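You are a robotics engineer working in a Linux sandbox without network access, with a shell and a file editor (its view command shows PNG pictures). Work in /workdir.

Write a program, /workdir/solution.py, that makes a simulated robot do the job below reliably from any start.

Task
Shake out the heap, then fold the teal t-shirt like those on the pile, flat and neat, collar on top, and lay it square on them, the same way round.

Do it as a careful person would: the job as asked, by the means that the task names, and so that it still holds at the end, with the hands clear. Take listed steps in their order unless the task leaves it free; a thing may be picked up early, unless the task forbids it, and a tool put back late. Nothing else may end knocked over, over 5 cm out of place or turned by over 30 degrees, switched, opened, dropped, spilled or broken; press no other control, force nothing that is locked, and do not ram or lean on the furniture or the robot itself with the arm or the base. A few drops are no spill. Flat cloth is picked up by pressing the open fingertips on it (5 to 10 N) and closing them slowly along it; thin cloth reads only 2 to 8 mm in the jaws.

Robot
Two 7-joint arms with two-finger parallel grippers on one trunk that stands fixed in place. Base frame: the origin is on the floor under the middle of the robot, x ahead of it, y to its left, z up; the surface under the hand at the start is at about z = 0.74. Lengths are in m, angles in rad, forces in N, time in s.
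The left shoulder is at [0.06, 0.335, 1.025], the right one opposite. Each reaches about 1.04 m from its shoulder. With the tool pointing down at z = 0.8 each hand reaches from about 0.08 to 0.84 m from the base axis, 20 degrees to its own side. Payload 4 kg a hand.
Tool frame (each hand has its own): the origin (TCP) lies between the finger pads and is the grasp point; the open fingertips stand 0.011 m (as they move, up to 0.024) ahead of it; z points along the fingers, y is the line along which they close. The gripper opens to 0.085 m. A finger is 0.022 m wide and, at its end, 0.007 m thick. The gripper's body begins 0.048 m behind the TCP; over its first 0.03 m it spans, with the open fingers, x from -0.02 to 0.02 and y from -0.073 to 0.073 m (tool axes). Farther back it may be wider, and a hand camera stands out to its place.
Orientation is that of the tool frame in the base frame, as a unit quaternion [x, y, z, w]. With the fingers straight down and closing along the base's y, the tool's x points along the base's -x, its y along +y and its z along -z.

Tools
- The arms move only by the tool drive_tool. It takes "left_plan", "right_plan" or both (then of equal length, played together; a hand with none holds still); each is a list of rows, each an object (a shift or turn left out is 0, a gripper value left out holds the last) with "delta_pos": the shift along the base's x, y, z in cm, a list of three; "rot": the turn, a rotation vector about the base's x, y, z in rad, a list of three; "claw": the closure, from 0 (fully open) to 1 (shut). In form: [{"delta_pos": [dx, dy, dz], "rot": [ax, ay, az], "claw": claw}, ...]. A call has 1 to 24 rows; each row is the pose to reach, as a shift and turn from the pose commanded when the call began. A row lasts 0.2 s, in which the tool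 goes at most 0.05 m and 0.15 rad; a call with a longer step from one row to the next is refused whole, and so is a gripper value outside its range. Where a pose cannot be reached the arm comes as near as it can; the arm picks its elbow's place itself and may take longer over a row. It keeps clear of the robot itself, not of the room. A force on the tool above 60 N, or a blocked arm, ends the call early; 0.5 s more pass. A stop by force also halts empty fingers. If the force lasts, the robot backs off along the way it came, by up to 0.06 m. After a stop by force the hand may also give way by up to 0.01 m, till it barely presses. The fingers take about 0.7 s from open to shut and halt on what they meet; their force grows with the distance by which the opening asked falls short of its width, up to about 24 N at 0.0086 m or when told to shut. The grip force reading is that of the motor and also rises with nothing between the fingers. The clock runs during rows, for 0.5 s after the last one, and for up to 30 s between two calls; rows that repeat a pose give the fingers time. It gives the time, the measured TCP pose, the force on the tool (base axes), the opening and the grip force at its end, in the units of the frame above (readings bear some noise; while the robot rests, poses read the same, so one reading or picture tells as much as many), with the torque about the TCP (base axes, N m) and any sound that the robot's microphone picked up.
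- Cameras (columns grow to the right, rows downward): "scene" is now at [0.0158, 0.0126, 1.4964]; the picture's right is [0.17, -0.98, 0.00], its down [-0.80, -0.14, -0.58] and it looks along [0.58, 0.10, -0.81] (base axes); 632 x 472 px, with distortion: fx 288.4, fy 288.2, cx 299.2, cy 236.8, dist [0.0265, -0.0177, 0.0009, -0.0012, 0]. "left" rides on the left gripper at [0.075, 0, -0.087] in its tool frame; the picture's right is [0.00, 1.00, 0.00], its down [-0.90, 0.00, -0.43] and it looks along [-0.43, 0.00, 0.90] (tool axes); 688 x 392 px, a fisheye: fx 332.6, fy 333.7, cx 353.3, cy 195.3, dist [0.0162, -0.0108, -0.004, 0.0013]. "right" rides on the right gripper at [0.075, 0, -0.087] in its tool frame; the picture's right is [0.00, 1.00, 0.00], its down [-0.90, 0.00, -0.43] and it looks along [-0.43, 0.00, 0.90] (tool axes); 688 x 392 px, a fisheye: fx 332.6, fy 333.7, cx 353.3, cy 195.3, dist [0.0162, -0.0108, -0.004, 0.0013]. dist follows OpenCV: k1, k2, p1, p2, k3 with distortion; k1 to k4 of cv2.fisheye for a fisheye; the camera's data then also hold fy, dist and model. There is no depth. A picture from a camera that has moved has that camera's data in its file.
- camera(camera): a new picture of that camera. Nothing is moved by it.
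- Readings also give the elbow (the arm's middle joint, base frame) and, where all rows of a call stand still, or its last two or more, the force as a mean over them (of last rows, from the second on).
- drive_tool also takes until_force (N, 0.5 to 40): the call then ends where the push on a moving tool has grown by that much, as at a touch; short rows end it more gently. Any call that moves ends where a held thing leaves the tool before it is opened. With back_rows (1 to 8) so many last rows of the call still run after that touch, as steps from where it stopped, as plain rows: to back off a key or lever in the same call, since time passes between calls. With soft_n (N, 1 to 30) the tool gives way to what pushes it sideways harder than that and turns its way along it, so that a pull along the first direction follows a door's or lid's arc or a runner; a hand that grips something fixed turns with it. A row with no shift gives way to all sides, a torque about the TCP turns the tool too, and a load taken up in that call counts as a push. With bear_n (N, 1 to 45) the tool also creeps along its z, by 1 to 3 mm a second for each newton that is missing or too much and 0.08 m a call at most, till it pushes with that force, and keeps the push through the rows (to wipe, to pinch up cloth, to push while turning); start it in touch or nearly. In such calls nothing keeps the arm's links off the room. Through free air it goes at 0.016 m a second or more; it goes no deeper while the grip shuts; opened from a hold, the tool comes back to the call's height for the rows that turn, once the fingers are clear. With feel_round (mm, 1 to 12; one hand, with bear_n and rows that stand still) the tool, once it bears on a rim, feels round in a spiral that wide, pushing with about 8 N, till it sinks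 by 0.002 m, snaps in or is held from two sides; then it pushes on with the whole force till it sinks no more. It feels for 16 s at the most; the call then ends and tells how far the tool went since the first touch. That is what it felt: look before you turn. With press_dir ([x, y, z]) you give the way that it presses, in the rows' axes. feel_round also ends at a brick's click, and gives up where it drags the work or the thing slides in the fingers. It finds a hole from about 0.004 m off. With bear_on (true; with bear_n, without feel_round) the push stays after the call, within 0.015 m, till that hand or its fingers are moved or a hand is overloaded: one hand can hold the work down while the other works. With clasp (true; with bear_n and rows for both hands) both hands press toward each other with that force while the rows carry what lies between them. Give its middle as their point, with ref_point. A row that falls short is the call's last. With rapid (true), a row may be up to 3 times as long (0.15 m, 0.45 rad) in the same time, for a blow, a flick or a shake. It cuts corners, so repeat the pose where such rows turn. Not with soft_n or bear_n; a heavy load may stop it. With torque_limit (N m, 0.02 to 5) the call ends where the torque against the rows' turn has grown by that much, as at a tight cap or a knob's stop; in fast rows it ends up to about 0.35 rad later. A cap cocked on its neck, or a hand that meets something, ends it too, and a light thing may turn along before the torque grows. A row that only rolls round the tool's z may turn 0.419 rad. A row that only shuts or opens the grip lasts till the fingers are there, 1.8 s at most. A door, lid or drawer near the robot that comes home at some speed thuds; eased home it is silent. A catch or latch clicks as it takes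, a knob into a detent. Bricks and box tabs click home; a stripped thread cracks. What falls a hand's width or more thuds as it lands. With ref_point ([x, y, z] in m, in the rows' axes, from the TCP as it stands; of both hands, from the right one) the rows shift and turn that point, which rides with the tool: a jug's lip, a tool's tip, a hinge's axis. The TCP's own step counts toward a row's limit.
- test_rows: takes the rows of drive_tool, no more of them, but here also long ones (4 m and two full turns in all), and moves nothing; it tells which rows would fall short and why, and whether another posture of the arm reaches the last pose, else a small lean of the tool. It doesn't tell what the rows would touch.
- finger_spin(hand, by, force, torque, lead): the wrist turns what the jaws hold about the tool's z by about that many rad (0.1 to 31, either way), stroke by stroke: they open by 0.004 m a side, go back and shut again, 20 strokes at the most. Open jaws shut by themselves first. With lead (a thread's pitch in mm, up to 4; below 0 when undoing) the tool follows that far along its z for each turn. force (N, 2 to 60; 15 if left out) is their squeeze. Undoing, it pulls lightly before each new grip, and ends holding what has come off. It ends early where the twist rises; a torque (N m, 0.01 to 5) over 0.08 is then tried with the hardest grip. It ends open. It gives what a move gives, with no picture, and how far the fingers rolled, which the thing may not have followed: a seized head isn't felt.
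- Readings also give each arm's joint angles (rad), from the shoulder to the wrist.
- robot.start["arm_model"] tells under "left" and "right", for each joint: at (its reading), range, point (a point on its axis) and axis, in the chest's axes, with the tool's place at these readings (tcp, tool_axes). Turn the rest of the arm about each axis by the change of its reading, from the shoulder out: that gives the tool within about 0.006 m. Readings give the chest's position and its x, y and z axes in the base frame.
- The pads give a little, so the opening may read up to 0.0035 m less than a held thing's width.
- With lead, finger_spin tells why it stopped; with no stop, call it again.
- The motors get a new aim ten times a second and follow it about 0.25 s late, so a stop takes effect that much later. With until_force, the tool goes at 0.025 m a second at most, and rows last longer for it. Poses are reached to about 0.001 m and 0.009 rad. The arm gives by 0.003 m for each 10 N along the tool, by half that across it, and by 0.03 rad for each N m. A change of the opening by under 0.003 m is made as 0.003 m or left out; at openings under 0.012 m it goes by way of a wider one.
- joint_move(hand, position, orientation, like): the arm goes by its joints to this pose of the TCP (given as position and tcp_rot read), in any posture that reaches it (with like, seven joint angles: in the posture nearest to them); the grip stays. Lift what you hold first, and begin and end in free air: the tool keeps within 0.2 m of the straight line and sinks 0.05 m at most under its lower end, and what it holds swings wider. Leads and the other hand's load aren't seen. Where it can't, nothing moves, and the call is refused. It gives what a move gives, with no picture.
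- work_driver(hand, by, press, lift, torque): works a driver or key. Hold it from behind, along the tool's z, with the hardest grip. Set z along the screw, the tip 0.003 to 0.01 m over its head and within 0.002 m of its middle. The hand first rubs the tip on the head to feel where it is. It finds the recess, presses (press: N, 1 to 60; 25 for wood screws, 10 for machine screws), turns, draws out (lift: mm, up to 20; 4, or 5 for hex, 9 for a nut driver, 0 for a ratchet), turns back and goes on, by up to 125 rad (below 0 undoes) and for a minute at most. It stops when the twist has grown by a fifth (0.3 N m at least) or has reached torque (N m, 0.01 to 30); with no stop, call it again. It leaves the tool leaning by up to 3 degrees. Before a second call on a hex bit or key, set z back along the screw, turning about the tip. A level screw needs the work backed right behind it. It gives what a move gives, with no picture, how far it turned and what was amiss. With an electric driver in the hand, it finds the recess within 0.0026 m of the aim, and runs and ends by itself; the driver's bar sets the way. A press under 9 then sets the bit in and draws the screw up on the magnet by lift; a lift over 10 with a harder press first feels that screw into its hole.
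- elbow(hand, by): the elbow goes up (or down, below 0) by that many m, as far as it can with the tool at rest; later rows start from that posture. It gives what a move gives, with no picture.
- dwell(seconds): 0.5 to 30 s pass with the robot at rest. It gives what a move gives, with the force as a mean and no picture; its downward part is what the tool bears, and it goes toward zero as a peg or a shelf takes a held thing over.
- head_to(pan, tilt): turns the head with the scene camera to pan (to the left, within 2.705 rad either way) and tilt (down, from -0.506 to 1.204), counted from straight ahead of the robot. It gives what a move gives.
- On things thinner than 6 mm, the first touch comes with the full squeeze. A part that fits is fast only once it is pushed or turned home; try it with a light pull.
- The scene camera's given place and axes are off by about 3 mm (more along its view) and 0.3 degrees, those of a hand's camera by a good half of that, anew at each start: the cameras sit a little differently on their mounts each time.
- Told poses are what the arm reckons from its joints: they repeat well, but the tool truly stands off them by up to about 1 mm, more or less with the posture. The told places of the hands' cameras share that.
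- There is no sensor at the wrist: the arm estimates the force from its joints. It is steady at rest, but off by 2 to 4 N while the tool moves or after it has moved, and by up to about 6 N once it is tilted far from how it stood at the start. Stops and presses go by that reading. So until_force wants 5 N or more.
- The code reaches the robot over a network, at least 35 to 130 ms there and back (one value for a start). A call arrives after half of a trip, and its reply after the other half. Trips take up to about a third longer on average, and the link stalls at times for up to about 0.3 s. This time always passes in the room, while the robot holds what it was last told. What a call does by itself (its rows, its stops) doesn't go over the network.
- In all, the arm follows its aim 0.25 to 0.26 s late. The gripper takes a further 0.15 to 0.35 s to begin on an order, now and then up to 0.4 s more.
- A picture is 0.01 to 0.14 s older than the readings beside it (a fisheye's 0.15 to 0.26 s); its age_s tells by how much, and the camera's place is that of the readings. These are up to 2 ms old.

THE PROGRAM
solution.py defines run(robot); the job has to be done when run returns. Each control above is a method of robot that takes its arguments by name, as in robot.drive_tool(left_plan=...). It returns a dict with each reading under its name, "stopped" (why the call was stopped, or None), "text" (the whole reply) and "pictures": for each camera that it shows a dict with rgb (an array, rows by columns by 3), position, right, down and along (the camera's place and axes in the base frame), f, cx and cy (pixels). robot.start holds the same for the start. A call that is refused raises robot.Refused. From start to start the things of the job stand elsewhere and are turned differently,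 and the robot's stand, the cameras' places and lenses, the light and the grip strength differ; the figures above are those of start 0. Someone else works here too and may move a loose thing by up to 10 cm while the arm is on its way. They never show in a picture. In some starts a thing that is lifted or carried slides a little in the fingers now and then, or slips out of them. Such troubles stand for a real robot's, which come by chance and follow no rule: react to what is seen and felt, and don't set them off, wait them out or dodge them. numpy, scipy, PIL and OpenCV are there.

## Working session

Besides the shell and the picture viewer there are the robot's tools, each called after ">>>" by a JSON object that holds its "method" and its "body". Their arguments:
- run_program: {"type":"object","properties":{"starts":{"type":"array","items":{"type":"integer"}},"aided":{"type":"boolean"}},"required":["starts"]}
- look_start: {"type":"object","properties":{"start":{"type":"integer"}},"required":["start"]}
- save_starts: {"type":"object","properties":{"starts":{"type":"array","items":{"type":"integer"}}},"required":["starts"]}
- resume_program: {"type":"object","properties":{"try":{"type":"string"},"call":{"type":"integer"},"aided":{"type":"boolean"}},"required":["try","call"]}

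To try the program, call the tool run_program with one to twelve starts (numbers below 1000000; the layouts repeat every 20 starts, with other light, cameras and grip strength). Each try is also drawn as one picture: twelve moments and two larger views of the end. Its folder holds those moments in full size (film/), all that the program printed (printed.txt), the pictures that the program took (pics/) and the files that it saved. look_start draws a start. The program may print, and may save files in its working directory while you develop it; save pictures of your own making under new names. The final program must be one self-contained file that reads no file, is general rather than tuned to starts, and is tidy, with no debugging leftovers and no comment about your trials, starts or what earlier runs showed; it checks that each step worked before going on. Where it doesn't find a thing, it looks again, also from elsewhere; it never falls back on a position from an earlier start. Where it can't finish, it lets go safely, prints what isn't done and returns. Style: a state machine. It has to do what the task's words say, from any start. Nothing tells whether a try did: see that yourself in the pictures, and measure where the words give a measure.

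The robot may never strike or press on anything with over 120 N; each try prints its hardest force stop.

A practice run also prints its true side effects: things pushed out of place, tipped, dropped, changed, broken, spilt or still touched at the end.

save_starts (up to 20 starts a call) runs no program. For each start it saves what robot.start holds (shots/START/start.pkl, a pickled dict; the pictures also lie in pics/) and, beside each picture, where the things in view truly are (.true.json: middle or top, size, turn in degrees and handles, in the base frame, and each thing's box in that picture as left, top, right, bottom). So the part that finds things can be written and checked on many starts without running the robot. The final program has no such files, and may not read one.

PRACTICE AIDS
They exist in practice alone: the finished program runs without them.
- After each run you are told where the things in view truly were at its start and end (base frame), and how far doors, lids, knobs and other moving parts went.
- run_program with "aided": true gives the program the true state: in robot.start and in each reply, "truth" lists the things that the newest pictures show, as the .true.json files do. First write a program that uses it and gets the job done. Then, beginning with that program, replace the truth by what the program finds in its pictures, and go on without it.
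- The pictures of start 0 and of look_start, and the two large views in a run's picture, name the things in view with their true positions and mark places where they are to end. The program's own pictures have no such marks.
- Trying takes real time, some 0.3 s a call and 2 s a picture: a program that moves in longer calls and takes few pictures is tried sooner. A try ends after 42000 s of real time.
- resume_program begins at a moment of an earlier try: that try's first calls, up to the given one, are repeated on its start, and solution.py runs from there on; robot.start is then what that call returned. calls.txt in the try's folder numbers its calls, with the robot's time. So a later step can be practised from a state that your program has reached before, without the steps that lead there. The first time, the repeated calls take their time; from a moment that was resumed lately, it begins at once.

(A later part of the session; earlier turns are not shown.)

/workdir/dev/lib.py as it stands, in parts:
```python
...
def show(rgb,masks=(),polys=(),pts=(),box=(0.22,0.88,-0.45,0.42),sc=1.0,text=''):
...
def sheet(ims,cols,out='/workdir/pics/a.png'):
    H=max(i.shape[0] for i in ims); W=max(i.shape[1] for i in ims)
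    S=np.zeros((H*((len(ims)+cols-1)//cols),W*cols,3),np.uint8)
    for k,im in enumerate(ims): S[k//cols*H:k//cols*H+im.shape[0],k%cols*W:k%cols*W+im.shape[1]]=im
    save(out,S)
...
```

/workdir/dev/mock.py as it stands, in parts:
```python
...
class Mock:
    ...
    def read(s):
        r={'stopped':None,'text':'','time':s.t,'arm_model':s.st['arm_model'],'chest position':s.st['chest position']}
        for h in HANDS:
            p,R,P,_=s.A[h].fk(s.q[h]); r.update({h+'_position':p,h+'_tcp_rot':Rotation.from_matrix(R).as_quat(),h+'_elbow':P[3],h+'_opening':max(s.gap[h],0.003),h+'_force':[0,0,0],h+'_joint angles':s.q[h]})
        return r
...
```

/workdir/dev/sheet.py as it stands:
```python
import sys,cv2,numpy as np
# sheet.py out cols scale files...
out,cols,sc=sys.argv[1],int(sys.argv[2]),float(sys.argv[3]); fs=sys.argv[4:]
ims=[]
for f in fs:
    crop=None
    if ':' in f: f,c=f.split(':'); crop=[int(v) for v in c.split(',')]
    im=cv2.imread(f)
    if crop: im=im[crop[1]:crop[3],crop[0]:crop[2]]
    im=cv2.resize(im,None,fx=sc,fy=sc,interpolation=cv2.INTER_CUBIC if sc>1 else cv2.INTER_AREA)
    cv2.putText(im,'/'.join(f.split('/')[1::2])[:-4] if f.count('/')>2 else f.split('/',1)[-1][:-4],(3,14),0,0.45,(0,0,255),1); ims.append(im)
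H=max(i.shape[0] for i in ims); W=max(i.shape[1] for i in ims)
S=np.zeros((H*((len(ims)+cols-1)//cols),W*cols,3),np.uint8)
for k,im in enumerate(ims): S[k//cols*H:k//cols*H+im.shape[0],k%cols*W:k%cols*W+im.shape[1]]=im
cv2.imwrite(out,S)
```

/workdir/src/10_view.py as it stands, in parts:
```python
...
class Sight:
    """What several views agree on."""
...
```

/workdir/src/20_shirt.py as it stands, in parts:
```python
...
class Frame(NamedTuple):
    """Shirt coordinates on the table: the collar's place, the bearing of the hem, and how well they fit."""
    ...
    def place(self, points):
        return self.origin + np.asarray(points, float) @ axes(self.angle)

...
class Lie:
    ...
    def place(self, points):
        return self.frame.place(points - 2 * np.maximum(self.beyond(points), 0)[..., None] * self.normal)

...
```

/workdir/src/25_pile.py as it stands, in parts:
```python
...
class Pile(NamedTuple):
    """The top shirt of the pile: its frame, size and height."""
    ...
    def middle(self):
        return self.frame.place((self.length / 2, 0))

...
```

```bash
cd /workdir; for s in 17 14 1 16 19 4 7 8; do echo "=== $s"; grep -E '^->|TROUBLE|troubles|overhang|Traceback|Error' runs/008_start$s/log.txt | tr '\n' ';' | sed 's/->  //g'; echo; done
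```

```text
=== 17
EXAMINE;SHAKE_OUT;EXAMINE;LAY_OUT;EXAMINE;FOLD_SIDE;EXAMINE;FOLD_SIDE;EXAMINE;FOLD_HEM;EXAMINE;STACK;CHECK;DRAW_OUT;EXAMINE;SHAKE_OUT;EXAMINE;LAY_OUT;EXAMINE;LAY_OUT;EXAMINE;SHAKE_OUT;EXAMINE;LAY_OUT;TROUBLE in lay_out a hand didn't get to its place (it fell short);EXAMINE;SHAKE_OUT;EXAMINE;SHAKE_OUT;EXAMINE;SHAKE_OUT;EXAMINE;LAY_OUT;EXAMINE;FOLD_SIDE;EXAMINE;FOLD_SIDE;EXAMINE;FOLD_HEM;EXAMINE;STACK;CHECK;DONE;troubles ["a hand didn't get to its place (it fell short)"];overhang 0.018641133656253;
=== 14
EXAMINE;SHAKE_OUT;EXAMINE;LAY_OUT;EXAMINE;FOLD_SIDE;EXAMINE;FOLD_SIDE;EXAMINE;FOLD_HEM;EXAMINE;STACK;CHECK;DRAW_OUT;EXAMINE;SHAKE_OUT;EXAMINE;LAY_OUT;TROUBLE in lay_out a hand didn't get to its place (it fell short);EXAMINE;LAY_OUT;TROUBLE in lay_out a hand didn't get to its place (it fell short);EXAMINE;LAY_OUT;TROUBLE in lay_out a hand didn't get to its place (it fell short);EXAMINE;LAY_OUT;TROUBLE in lay_out a hand didn't get to its place (it fell short);EXAMINE;LAY_OUT;TROUBLE in lay_out a hand didn't get to its place (it fell short);EXAMINE;LAY_OUT;TROUBLE in lay_out a hand didn't get to its place (stopped in row 12 (left hand): the arm was blocked (hand on the other arm); the commanded pose is now the measured one);EXAMINE;LAY_OUT;TROUBLE in lay_out a hand didn't get to its place (it fell short);EXAMINE;LAY_OUT;TROUBLE in lay_out a hand didn't get to its place (it fell short);EXAMINE;LAY_OUT;TROUBLE in lay_out a hand didn't get to its place (it fell short);EXAMINE;LAY_OUT;TROUBLE in lay_out a hand didn't get to its place (it fell short);EXAMINE;LAY_OUT;TROUBLE in lay_out a hand didn't get to its place (it fell short);EXAMINE;LAY_OUT;TROUBLE in lay_out a hand didn't get to its place (it fell short);DONE;troubles ["a hand didn't get to its place (it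 fell short)", "a hand didn't get to its place (it fell short)", "a hand didn't get to its place (it fell short)", "a hand didn't get to its place (it fell short)", "a hand didn't get to its place (it fell short)", "a hand didn't get to its place (stopped in row 12 (left hand): the arm was blocked (hand on the other arm); the commanded pose is now the measured one)", "a hand didn't get to its place (it fell short)", "a hand didn't get to its place (it fell short)", "a hand didn't get to its place (it fell short)", "a hand didn't get to its place (it fell short)", "a hand didn't get to its place (it fell short)", "a hand didn't get to its place (it fell short)"];overhang 0.4965910164286006;
=== 1
EXAMINE;SHAKE_OUT;EXAMINE;LAY_OUT;EXAMINE;FOLD_SIDE;EXAMINE;FOLD_SIDE;EXAMINE;FOLD_HEM;EXAMINE;STACK;CHECK;DONE;troubles [];overhang 0.01598569571360635;
=== 16
EXAMINE;SHAKE_OUT;EXAMINE;LAY_OUT;EXAMINE;FOLD_SIDE;EXAMINE;FOLD_SIDE;EXAMINE;FOLD_HEM;EXAMINE;STACK;CHECK;DRAW_OUT;EXAMINE;SHAKE_OUT;EXAMINE;SHAKE_OUT;EXAMINE;SHAKE_OUT;EXAMINE;LAY_OUT;EXAMINE;FOLD_SIDE;EXAMINE;FOLD_SIDE;EXAMINE;FOLD_HEM;EXAMINE;STACK;CHECK;DONE;troubles [];overhang 0.023268869680554707;
=== 19
EXAMINE;SHAKE_OUT;EXAMINE;LAY_OUT;EXAMINE;FOLD_SIDE;EXAMINE;FOLD_SIDE;EXAMINE;FOLD_HEM;EXAMINE;STACK;CHECK;STACK;CHECK;DRAW_OUT;EXAMINE;SHAKE_OUT;EXAMINE;SHAKE_OUT;EXAMINE;SHAKE_OUT;EXAMINE;SHAKE_OUT;EXAMINE;SHAKE_OUT;EXAMINE;SHAKE_OUT;DRAW_OUT;EXAMINE;SHAKE_OUT;EXAMINE;LAY_OUT;EXAMINE;SHAKE_OUT;EXAMINE;SHAKE_OUT;EXAMINE;SHAKE_OUT;EXAMINE;LAY_OUT;EXAMINE;FOLD_SIDE;EXAMINE;FOLD_SIDE;EXAMINE;FOLD_HEM;EXAMINE;STACK;CHECK;DONE;troubles [];overhang 0.01463128290504459;
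=== 4
EXAMINE;SHAKE_OUT;EXAMINE;LAY_OUT;EXAMINE;FOLD_SIDE;EXAMINE;FOLD_SIDE;EXAMINE;FOLD_HEM;EXAMINE;STACK;CHECK;DONE;troubles [];overhang 0.014183855096830303;
=== 7
EXAMINE;SHAKE_OUT;EXAMINE;LAY_OUT;EXAMINE;FOLD_SIDE;EXAMINE;FOLD_SIDE;EXAMINE;FOLD_HEM;EXAMINE;STACK;CHECK;STACK;TROUBLE in stack the shirt has been moved;EXAMINE;CHECK;STACK;TROUBLE in stack the shirt has been moved;EXAMINE;CHECK;STACK;TROUBLE in stack the shirt has been moved;EXAMINE;CHECK;STACK;TROUBLE in stack the shirt has been moved;EXAMINE;CHECK;STACK;TROUBLE in stack the shirt has been moved;EXAMINE;CHECK;STACK;TROUBLE in stack the shirt has been moved;EXAMINE;CHECK;STACK;TROUBLE in stack the shirt has been moved;EXAMINE;CHECK;STACK;CHECK;DRAW_OUT;EXAMINE;SHAKE_OUT;DRAW_OUT;EXAMINE;SHAKE_OUT;EXAMINE;SHAKE_OUT;EXAMINE;SHAKE_OUT;EXAMINE;SHAKE_OUT;DRAW_OUT;EXAMINE;SHAKE_OUT;EXAMINE;SHAKE_OUT;EXAMINE;SHAKE_OUT;DRAW_OUT;EXAMINE;SHAKE_OUT;EXAMINE;LAY_OUT;EXAMINE;SHAKE_OUT;EXAMINE;LAY_OUT;EXAMINE;FOLD_SIDE;EXAMINE;FOLD_SIDE;EXAMINE;FOLD_HEM;EXAMINE;STACK;CHECK;DONE;troubles ['the shirt has been moved', 'the shirt has been moved', 'the shirt has been moved', 'the shirt has been moved', 'the shirt has been moved', 'the shirt has been moved', 'the shirt has been moved'];overhang 0.023973977266612864;
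=== 8
EXAMINE;SHAKE_OUT;EXAMINE;LAY_OUT;EXAMINE;FOLD_SIDE;EXAMINE;FOLD_SIDE;EXAMINE;FOLD_HEM;EXAMINE;STACK;CHECK;DONE;troubles [];overhang 0.011509841509361879;
```

```bash
cd /workdir; cat > /tmp/c1.py <<'E'
import sys,pickle,glob
exec(open('/workdir/dev/lib.py').read())
ims=[]
for r in sys.argv[1:]:
    for f in sorted(glob.glob(f'/workdir/runs/{r}/s*.pkl')):
        d=pickle.load(open(f,'rb'))
        if d['tag']=='after check':
            pile=Pile(Frame(*d['pile'][0]),*d['pile'][1:])
            s=Sight(d['pictures'],pile.top+0.01); m=pile.middle()
            rect=pile.frame.place([(0,-pile.width/2),(0,pile.width/2),(pile.length,pile.width/2),(pile.length,-pile.width/2)])
            ims.append(show(s.views[0].rgb,polys=[rect],box=(m[0]-0.17,m[0]+0.17,m[1]-0.17,m[1]+0.17),sc=1.0,text=r+' '+f[-7:-4]))
            if r=='008_start7' and len(ims) and f[-7:-4] not in ('s13',) and False: break
sheet(ims,5)
E
python3 /tmp/c1.py 008_start17 008_start14 008_start1 008_start16 008_start19 008_start4 008_start8 008_start7
```

```text
(no output)
```

View /workdir/pics/a.png

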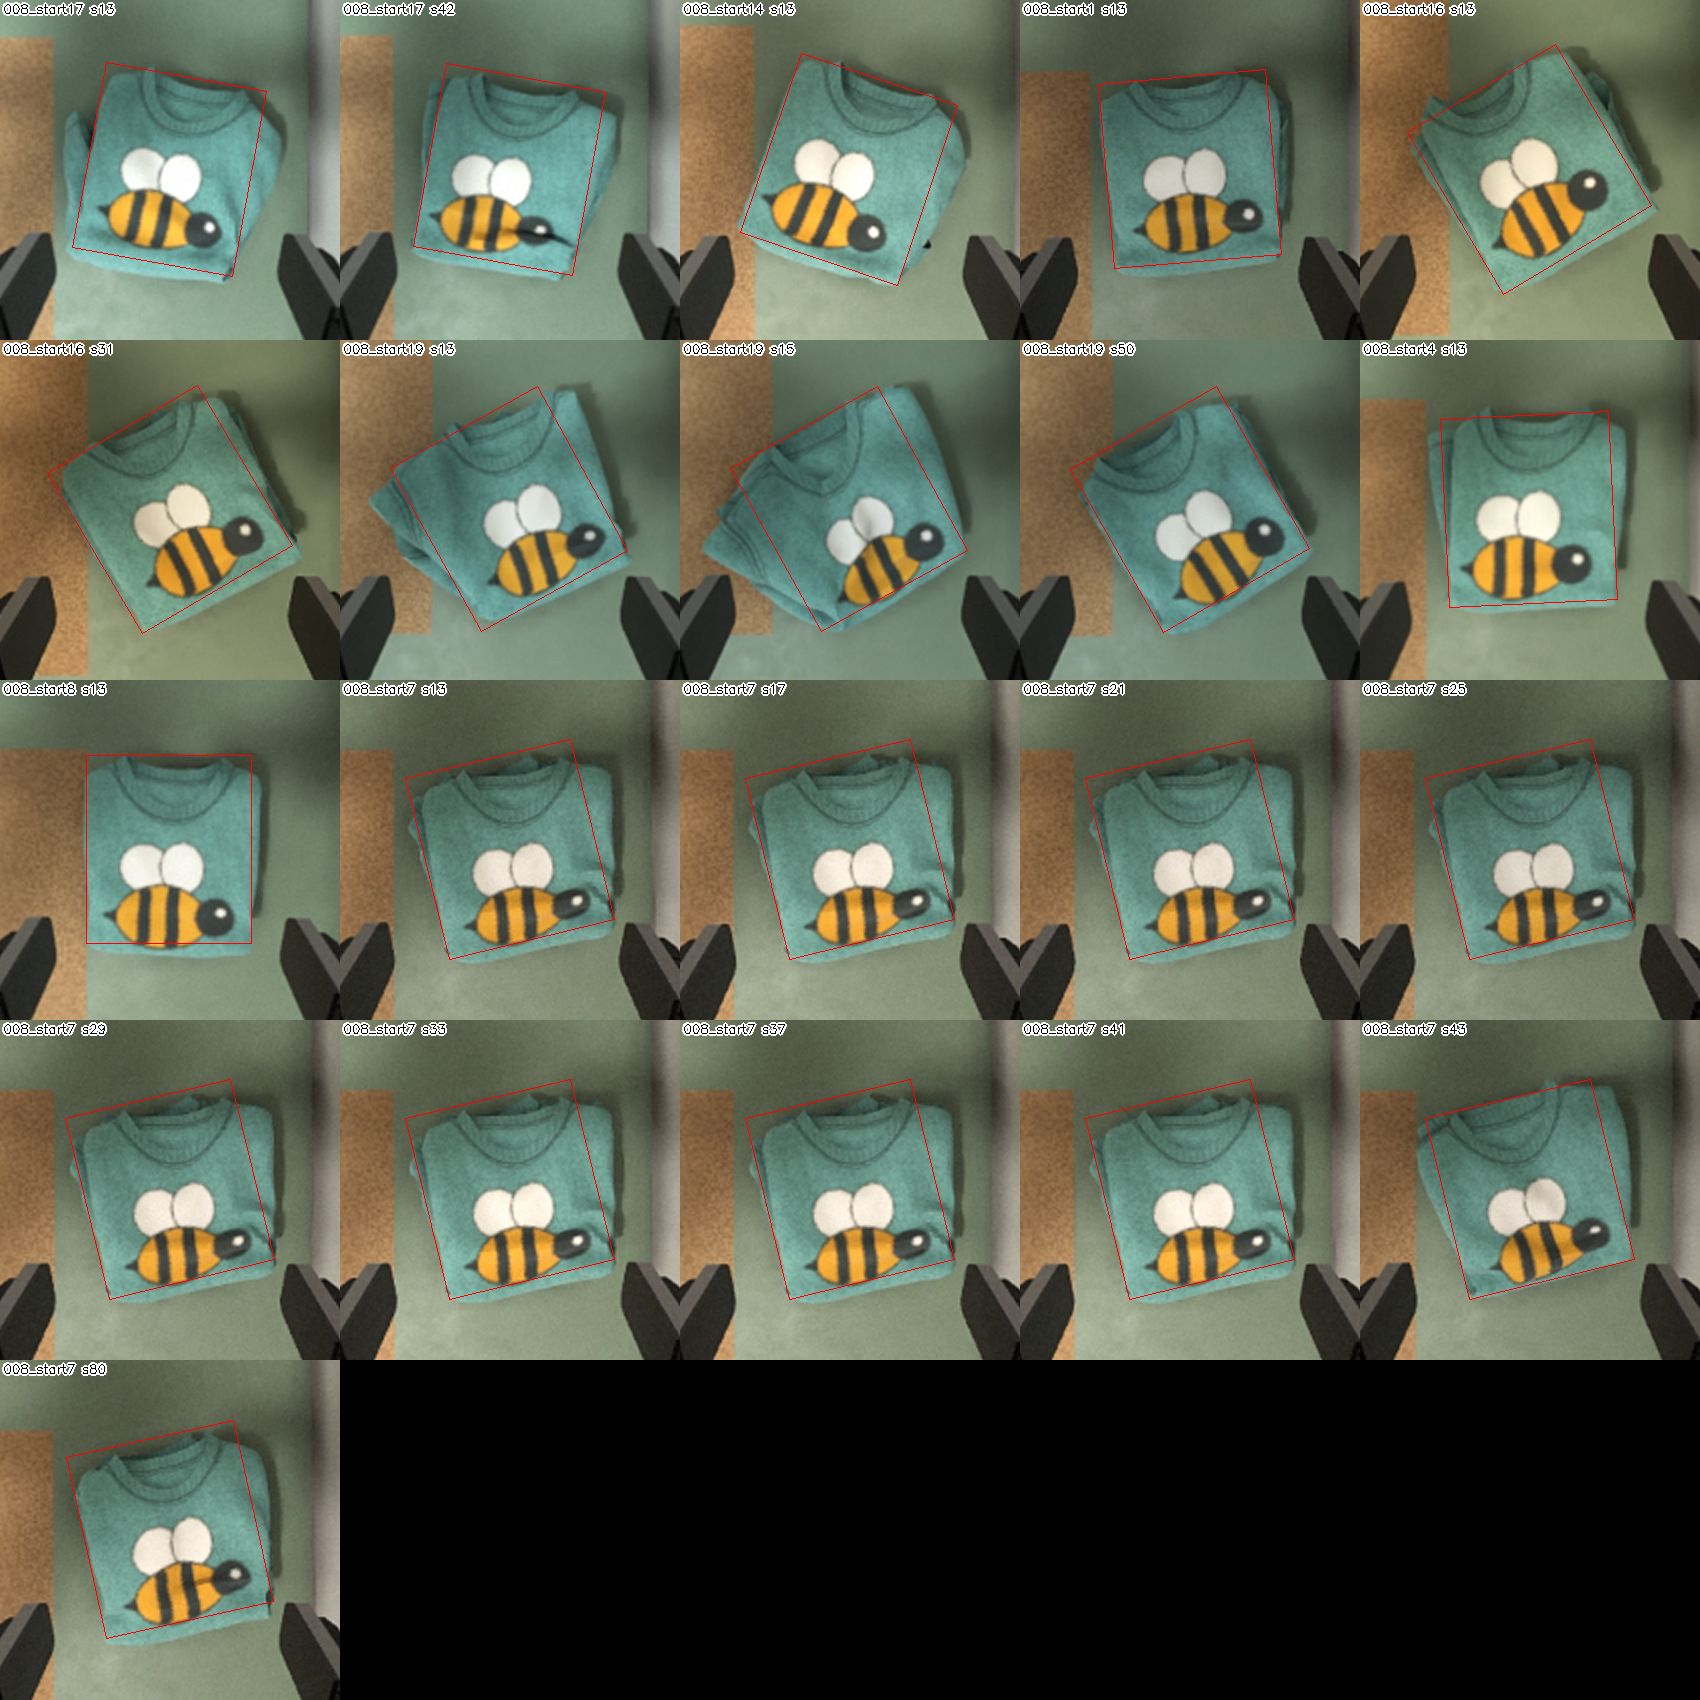

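```bash
cd /workdir; for s in 1 4 8 16 17 19 7; do ls runs/008_start$s/pics/*.png | tail -8 | tr '\n' ' '; echo; done; python3 dev/sheet.py pics/a.png 3 0.85 $(for s in 1 4 8 16 17 19; do ls runs/008_start$s/pics/*.png | tail -2; done)
```

```text
runs/008_start1/pics/112_right.png runs/008_start1/pics/113_left.png runs/008_start1/pics/118_left.png runs/008_start1/pics/128_scene.png runs/008_start1/pics/135_right.png runs/008_start1/pics/136_left.png runs/008_start1/pics/139_right.png runs/008_start1/pics/143_left.png 
runs/008_start4/pics/114_right.png runs/008_start4/pics/115_left.png runs/008_start4/pics/118_left.png runs/008_start4/pics/129_scene.png runs/008_start4/pics/135_right.png runs/008_start4/pics/136_left.png runs/008_start4/pics/140_right.png runs/008_start4/pics/143_left.png 
runs/008_start8/pics/113_right.png runs/008_start8/pics/114_left.png runs/008_start8/pics/117_left.png runs/008_start8/pics/128_scene.png runs/008_start8/pics/135_right.png runs/008_start8/pics/136_left.png runs/008_start8/pics/139_right.png runs/008_start8/pics/143_left.png 
runs/008_start16/pics/284_right.png runs/008_start16/pics/285_left.png runs/008_start16/pics/290_left.png runs/008_start16/pics/300_scene.png runs/008_start16/pics/306_right.png runs/008_start16/pics/307_left.png runs/008_start16/pics/310_right.png runs/008_start16/pics/313_left.png 
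runs/008_start17/pics/387_right.png runs/008_start17/pics/388_left.png runs/008_start17/pics/393_left.png runs/008_start17/pics/403_scene.png runs/008_start17/pics/411_right.png runs/008_start17/pics/412_left.png runs/008_start17/pics/415_right.png runs/008_start17/pics/418_left.png 
runs/008_start19/pics/478_right.png runs/008_start19/pics/479_left.png runs/008_start19/pics/483_left.png runs/008_start19/pics/494_scene.png runs/008_start19/pics/500_right.png runs/008_start19/pics/501_left.png runs/008_start19/pics/504_right.png runs/008_start19/pics/507_left.png 
runs/008_start7/pics/593_right.png runs/008_start7/pics/594_left.png runs/008_start7/pics/598_left.png runs/008_start7/pics/606_scene.png runs/008_start7/pics/612_right.png runs/008_start7/pics/613_left.png runs/008_start7/pics/616_right.png runs/008_start7/pics/619_left.png 
```

View /workdir/pics/a.png

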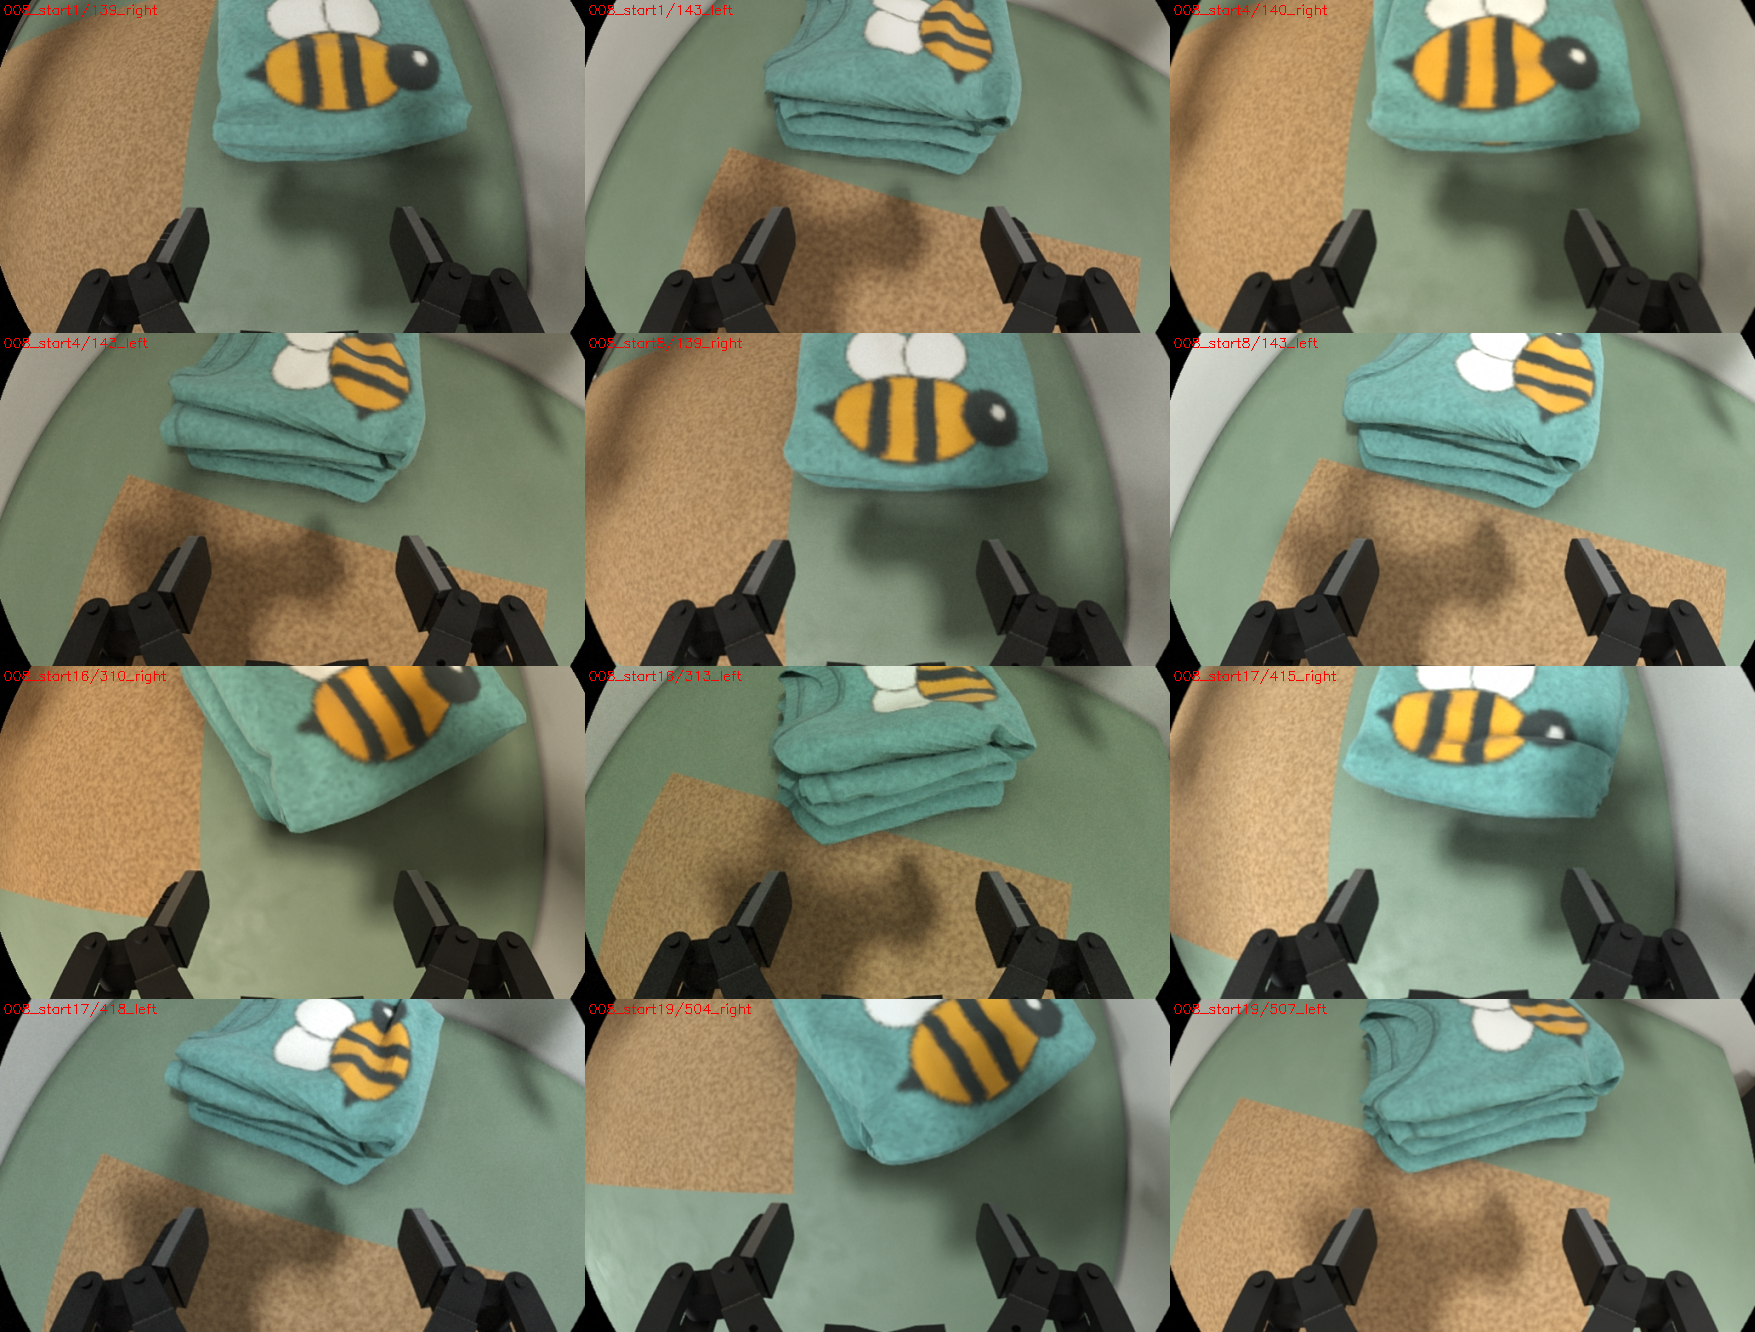

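```bash
cd /workdir; python3 - <<'E'
import glob,cv2,numpy as np
ims=[]
for s in (17,14,1,16,19,4,7,8):
    fs=sorted(glob.glob(f'runs/008_start{s}/pics/*_scene.png'))
    f=[f for f in fs if 110<int(f.split('/')[-1][:3])<140][0]
    im=cv2.imread(f); print(f,im.shape)
    ims.append(im)
S=np.vstack([np.hstack([cv2.resize(i[60:330,330:600],None,fx=1.7,fy=1.7,interpolation=cv2.INTER_CUBIC) for i in ims[k:k+4]]) for k in (0,4)])
cv2.imwrite('pics/a.png',S)
E
grep -n "after stack" -B32 runs/008_start14/log.txt | cut -c1-260 | head -50
```

```text
runs/008_start17/pics/130_scene.png (472, 632, 3)
runs/008_start14/pics/129_scene.png (472, 632, 3)
runs/008_start1/pics/128_scene.png (472, 632, 3)
runs/008_start16/pics/128_scene.png (472, 632, 3)
runs/008_start19/pics/128_scene.png (472, 632, 3)
runs/008_start4/pics/129_scene.png (472, 632, 3)
runs/008_start7/pics/127_scene.png (472, 632, 3)
runs/008_start8/pics/128_scene.png (472, 632, 3)
131-#63 aim_cameras/drive t=174.3 L p[0.57 0.13 1.03] F[-1. -3.  2.] o0.0853 g0 ey0.24 j7 -0.5 R p[ 0.571 -0.13   1.029] F[1. 2. 0.] o0.0853 g0 ey-0.26 j7 -0.6 real 1507
132-#64 aim_cameras/drive t=176.9 L p[ 0.6   -0.037  1.051] F[-2. -2. -0.] o0.0853 g0 ey0.14 j7 -0.7 R p[ 0.641 -0.297  1.011] F[-0.  1. -1.] o0.0853 g0 ey-0.32 j7 -0.1 real 1508
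133-   print_frame Frame(origin=array([ 0.777, -0.328]), angle=2.7927046758308043, match=0.0) z 0.784
134-#65 hover/drive t=181.7 L p[0.452 0.123 0.824] F[-2. -1.  0.] o0.0383 g0 ey0.13 j7 -1.9 R p[0.493 0.005 0.825] F[-0.  1.  1.] o0.0377 g0 ey-0.11 j7 -1.7 real 1513
135-#66 raise_elbows/elbow t=183.2 L p[0.452 0.122 0.825] F[-1. -2.  2.] o0.0383 g0 ey0.18 j7 -2.1 R p[0.493 0.005 0.826] F[-0.  1.  1.] o0.0377 g0 ey-0.11 j7 -1.7 real 1514
136-#67 pinch/drive t=184.4 L p[0.452 0.122 0.785] F[-2. -2.  2.] o0.0383 g0 ey0.17 j7 -2.1 R p[0.493 0.005 0.785] F[ 2.  1. -0.] o0.0377 g0 ey-0.10 j7 -1.7 real 1522
137-    truth own [[0.299, 0.042, 0.754], [0.319, -0.035, 0.758], [0.366, 0.064, 0.756], [0.411, -0.007, 0.746]] neck [0.307, 0.009, 0.742] top 0.792 open 0.26 centre [0.399, 0.038, 0.753] corners [[0.286, 0.084, 0.772], [0.346, -0.072, 0.765], [0.494, -0.008,
138-#68 pinch/drive t=185.6 L p[0.452 0.122 0.779] F[-0. -0.  2.] o0.0383 g0 ey0.16 j7 -2.1 R p[0.493 0.005 0.775] F[1. 1. 1.] o0.0377 g0 ey-0.10 j7 -1.7 real 1543
139-    truth own [[0.299, 0.042, 0.754], [0.32, -0.035, 0.758], [0.367, 0.064, 0.757], [0.411, -0.007, 0.746]] neck [0.307, 0.009, 0.742] top 0.789 open 0.26 centre [0.399, 0.038, 0.753] corners [[0.283, 0.077, 0.767], [0.348, -0.072, 0.765], [0.494, -0.007, 
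140-#69 pinch/drive t=186.8 L p[0.452 0.122 0.775] F[ 1. -3.  1.] o0.0383 g0 ey0.16 j7 -2.1 R p[0.493 0.005 0.772] F[2. 0. 4.] o0.0377 g0 ey-0.10 j7 -1.7 real 1565
141-    truth own [[0.3, 0.042, 0.754], [0.321, -0.034, 0.759], [0.367, 0.064, 0.757], [0.411, -0.007, 0.745]] neck [0.307, 0.009, 0.742] top 0.788 open 0.26 centre [0.4, 0.038, 0.752] corners [[0.284, 0.077, 0.767], [0.349, -0.072, 0.765], [0.494, -0.007, 0.7
142-#70 pinch/drive t=188.0 L p[0.452 0.122 0.772] F[-1. -2.  3.] o0.0383 g0 ey0.16 j7 -2.1 R p[0.493 0.005 0.771] F[1. 0. 6.] o0.0380 g1 ey-0.10 j7 -1.7 real 1587
143-    truth own [[0.3, 0.043, 0.754], [0.321, -0.034, 0.759], [0.367, 0.064, 0.757], [0.411, -0.007, 0.745]] neck [0.307, 0.009, 0.742] top 0.788 open 0.26 centre [0.4, 0.038, 0.752] corners [[0.285, 0.078, 0.767], [0.349, -0.072, 0.765], [0.494, -0.007, 0.7
144-#71 pinch/drive t=189.2 L p[0.452 0.122 0.77 ] F[ 0. -3.  6.] o0.0389 g1 ey0.16 j7 -2.1 R p[0.493 0.005 0.771] F[2. 0. 8.] o0.0380 g1 ey-0.10 j7 -1.7 real 1610
145-    truth own [[0.301, 0.043, 0.754], [0.321, -0.034, 0.759], [0.368, 0.065, 0.757], [0.411, -0.007, 0.745]] neck [0.307, 0.01, 0.742] top 0.788 open 0.26 centre [0.4, 0.038, 0.752] corners [[0.285, 0.079, 0.767], [0.349, -0.071, 0.766], [0.494, -0.007, 0.
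146-#72 pinch/drive t=195.8 L p[0.435 0.116 0.772] F[ 1. -2.  8.] o0.0067 g10 ey0.16 j7 -2.1 R p[0.478 0.    0.772] F[1. 1. 7.] o0.0061 g7 ey-0.10 j7 -1.7 real 1806
147-    truth own [[0.3, 0.042, 0.753], [0.322, -0.034, 0.757], [0.366, 0.063, 0.757], [0.411, -0.007, 0.746]] neck [0.307, 0.009, 0.742] top 0.788 open 0.24 centre [0.398, 0.037, 0.752] corners [[0.283, 0.078, 0.765], [0.349, -0.072, 0.765], [0.486, -0.015, 0
148-#73 pinch/drive t=196.7 L p[0.433 0.117 0.777] F[-0. -2. -0.] o0.0064 g8 ey0.16 j7 -2.1 R p[ 0.474 -0.002  0.775] F[0. 1. 1.] o0.0055 g5 ey-0.10 j7 -1.7 real 1832
149-    truth own [[0.296, 0.041, 0.753], [0.319, -0.035, 0.757], [0.362, 0.062, 0.757], [0.407, -0.008, 0.746]] neck [0.304, 0.007, 0.742] top 0.79 open 0.25 centre [0.394, 0.036, 0.752] corners [[0.279, 0.077, 0.764], [0.346, -0.073, 0.765], [0.482, -0.017, 
150-#74 stack/drive t=199.6 L p[0.374 0.095 1.032] F[-2. -3.  1.] o0.0064 g9 ey0.25 j7 -2.4 R p[ 0.416 -0.022  1.031] F[2. 0. 0.] o0.0035 g41 ey-0.20 j7 -1.8 real 1892
151-    truth own [[0.358, 0.085, 0.84], [0.382, -0.021, 0.84], [0.384, 0.061, 0.888], [0.422, 0.001, 0.921]] neck [0.412, 0.043, 0.827] top 1.024 open 0.11 centre [0.391, 0.036, 0.932] corners [[0.324, 0.093, 0.859], [0.39, -0.044, 0.935], [0.435, -0.043, 0.8
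152-#75 stack/drive t=203.4 L p[ 0.813 -0.257  1.018] F[-2. -2. -1.] o0.0061 g6 ey0.15 j7 -1.2 R p[ 0.779 -0.385  1.031] F[-0.  3.  0.] o0.0035 g40 ey-0.26 j7 -1.8 real 1961
153-    truth own [[0.802, -0.291, 0.839], [0.75, -0.409, 0.835], [0.795, -0.355, 0.863], [0.805, -0.376, 0.922]] neck [0.825, -0.346, 0.835] top 1.026 open 0.12 centre [0.805, -0.342, 0.933] corners [[0.742, -0.417, 0.913], [0.821, -0.442, 0.862], [0.868, -0.
154-    truth own [[0.791, -0.288, 0.839], [0.738, -0.409, 0.837], [0.783, -0.353, 0.862], [0.797, -0.374, 0.92]] neck [0.811, -0.342, 0.834] top 1.025 open 0.12 centre [0.799, -0.341, 0.932] corners [[0.735, -0.416, 0.916], [0.809, -0.438, 0.858], [0.86, -0.2
155-   print_frame Frame(origin=array([ 0.765, -0.321]), angle=2.812902861770538, match=0.0) z 0.784
156-#76 stack/drive t=205.6 L p[ 0.813 -0.257  0.955] F[-2. -2.  0.] o0.0061 g6 ey0.15 j7 -1.1 R p[ 0.78  -0.384  0.965] F[-1.  3.  1.] o0.0035 g41 ey-0.26 j7 -1.9 real 1998
157-    truth own [[0.801, -0.288, 0.776], [0.746, -0.404, 0.769], [0.791, -0.355, 0.797], [0.802, -0.373, 0.856]] neck [0.822, -0.342, 0.77] top 0.961 open 0.13 centre [0.803, -0.34, 0.868] corners [[0.738, -0.414, 0.848], [0.817, -0.438, 0.795], [0.866, -0.2
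158-#77 trail/drive t=207.9 L p[ 0.632 -0.2    0.823] F[-2. -2.  2.] o0.0061 g7 ey0.11 j7 -1.6 R p[ 0.593 -0.32   0.822] F[3. 1. 2.] o0.0035 g41 ey-0.16 j7 -1.9 real 2043
159-    truth own [[0.77, -0.266, 0.787], [0.726, -0.407, 0.778], [0.729, -0.342, 0.79], [0.676, -0.338, 0.799]] neck [0.771, -0.333, 0.782] top 0.817 open 0.29 centre [0.674, -0.301, 0.793] corners [[0.576, -0.345, 0.793], [0.724, -0.416, 0.773], [0.793, -0.2
160-#78 release/drive t=209.8 L p[ 0.612 -0.194  0.871] F[ 0. -1.  1.] o0.0299 g0 ey0.12 j7 -1.6 R p[ 0.574 -0.314  0.873] F[0. 1. 2.] o0.0304 g0 ey-0.17 j7 -1.9 real 2073
161-    truth own [[0.77, -0.266, 0.785], [0.726, -0.407, 0.778], [0.73, -0.343, 0.789], [0.678, -0.339, 0.8]] neck [0.772, -0.333, 0.782] top 0.816 open 0.3 centre [0.675, -0.301, 0.793] corners [[0.574, -0.345, 0.79], [0.724, -0.416, 0.772], [0.793, -0.252, 
162-->  CHECK
163:== after stack {'pile': Pile(frame=Frame(origin=array([ 0.779, -0.327]), angle=np.float64(2.816990801863607), match=np.float64(0.9352014010507881)), width=0.16543776989546966, length=0.18940837690968146, top=np.float64(0.7835644901573753)), 'place': Frame(
```

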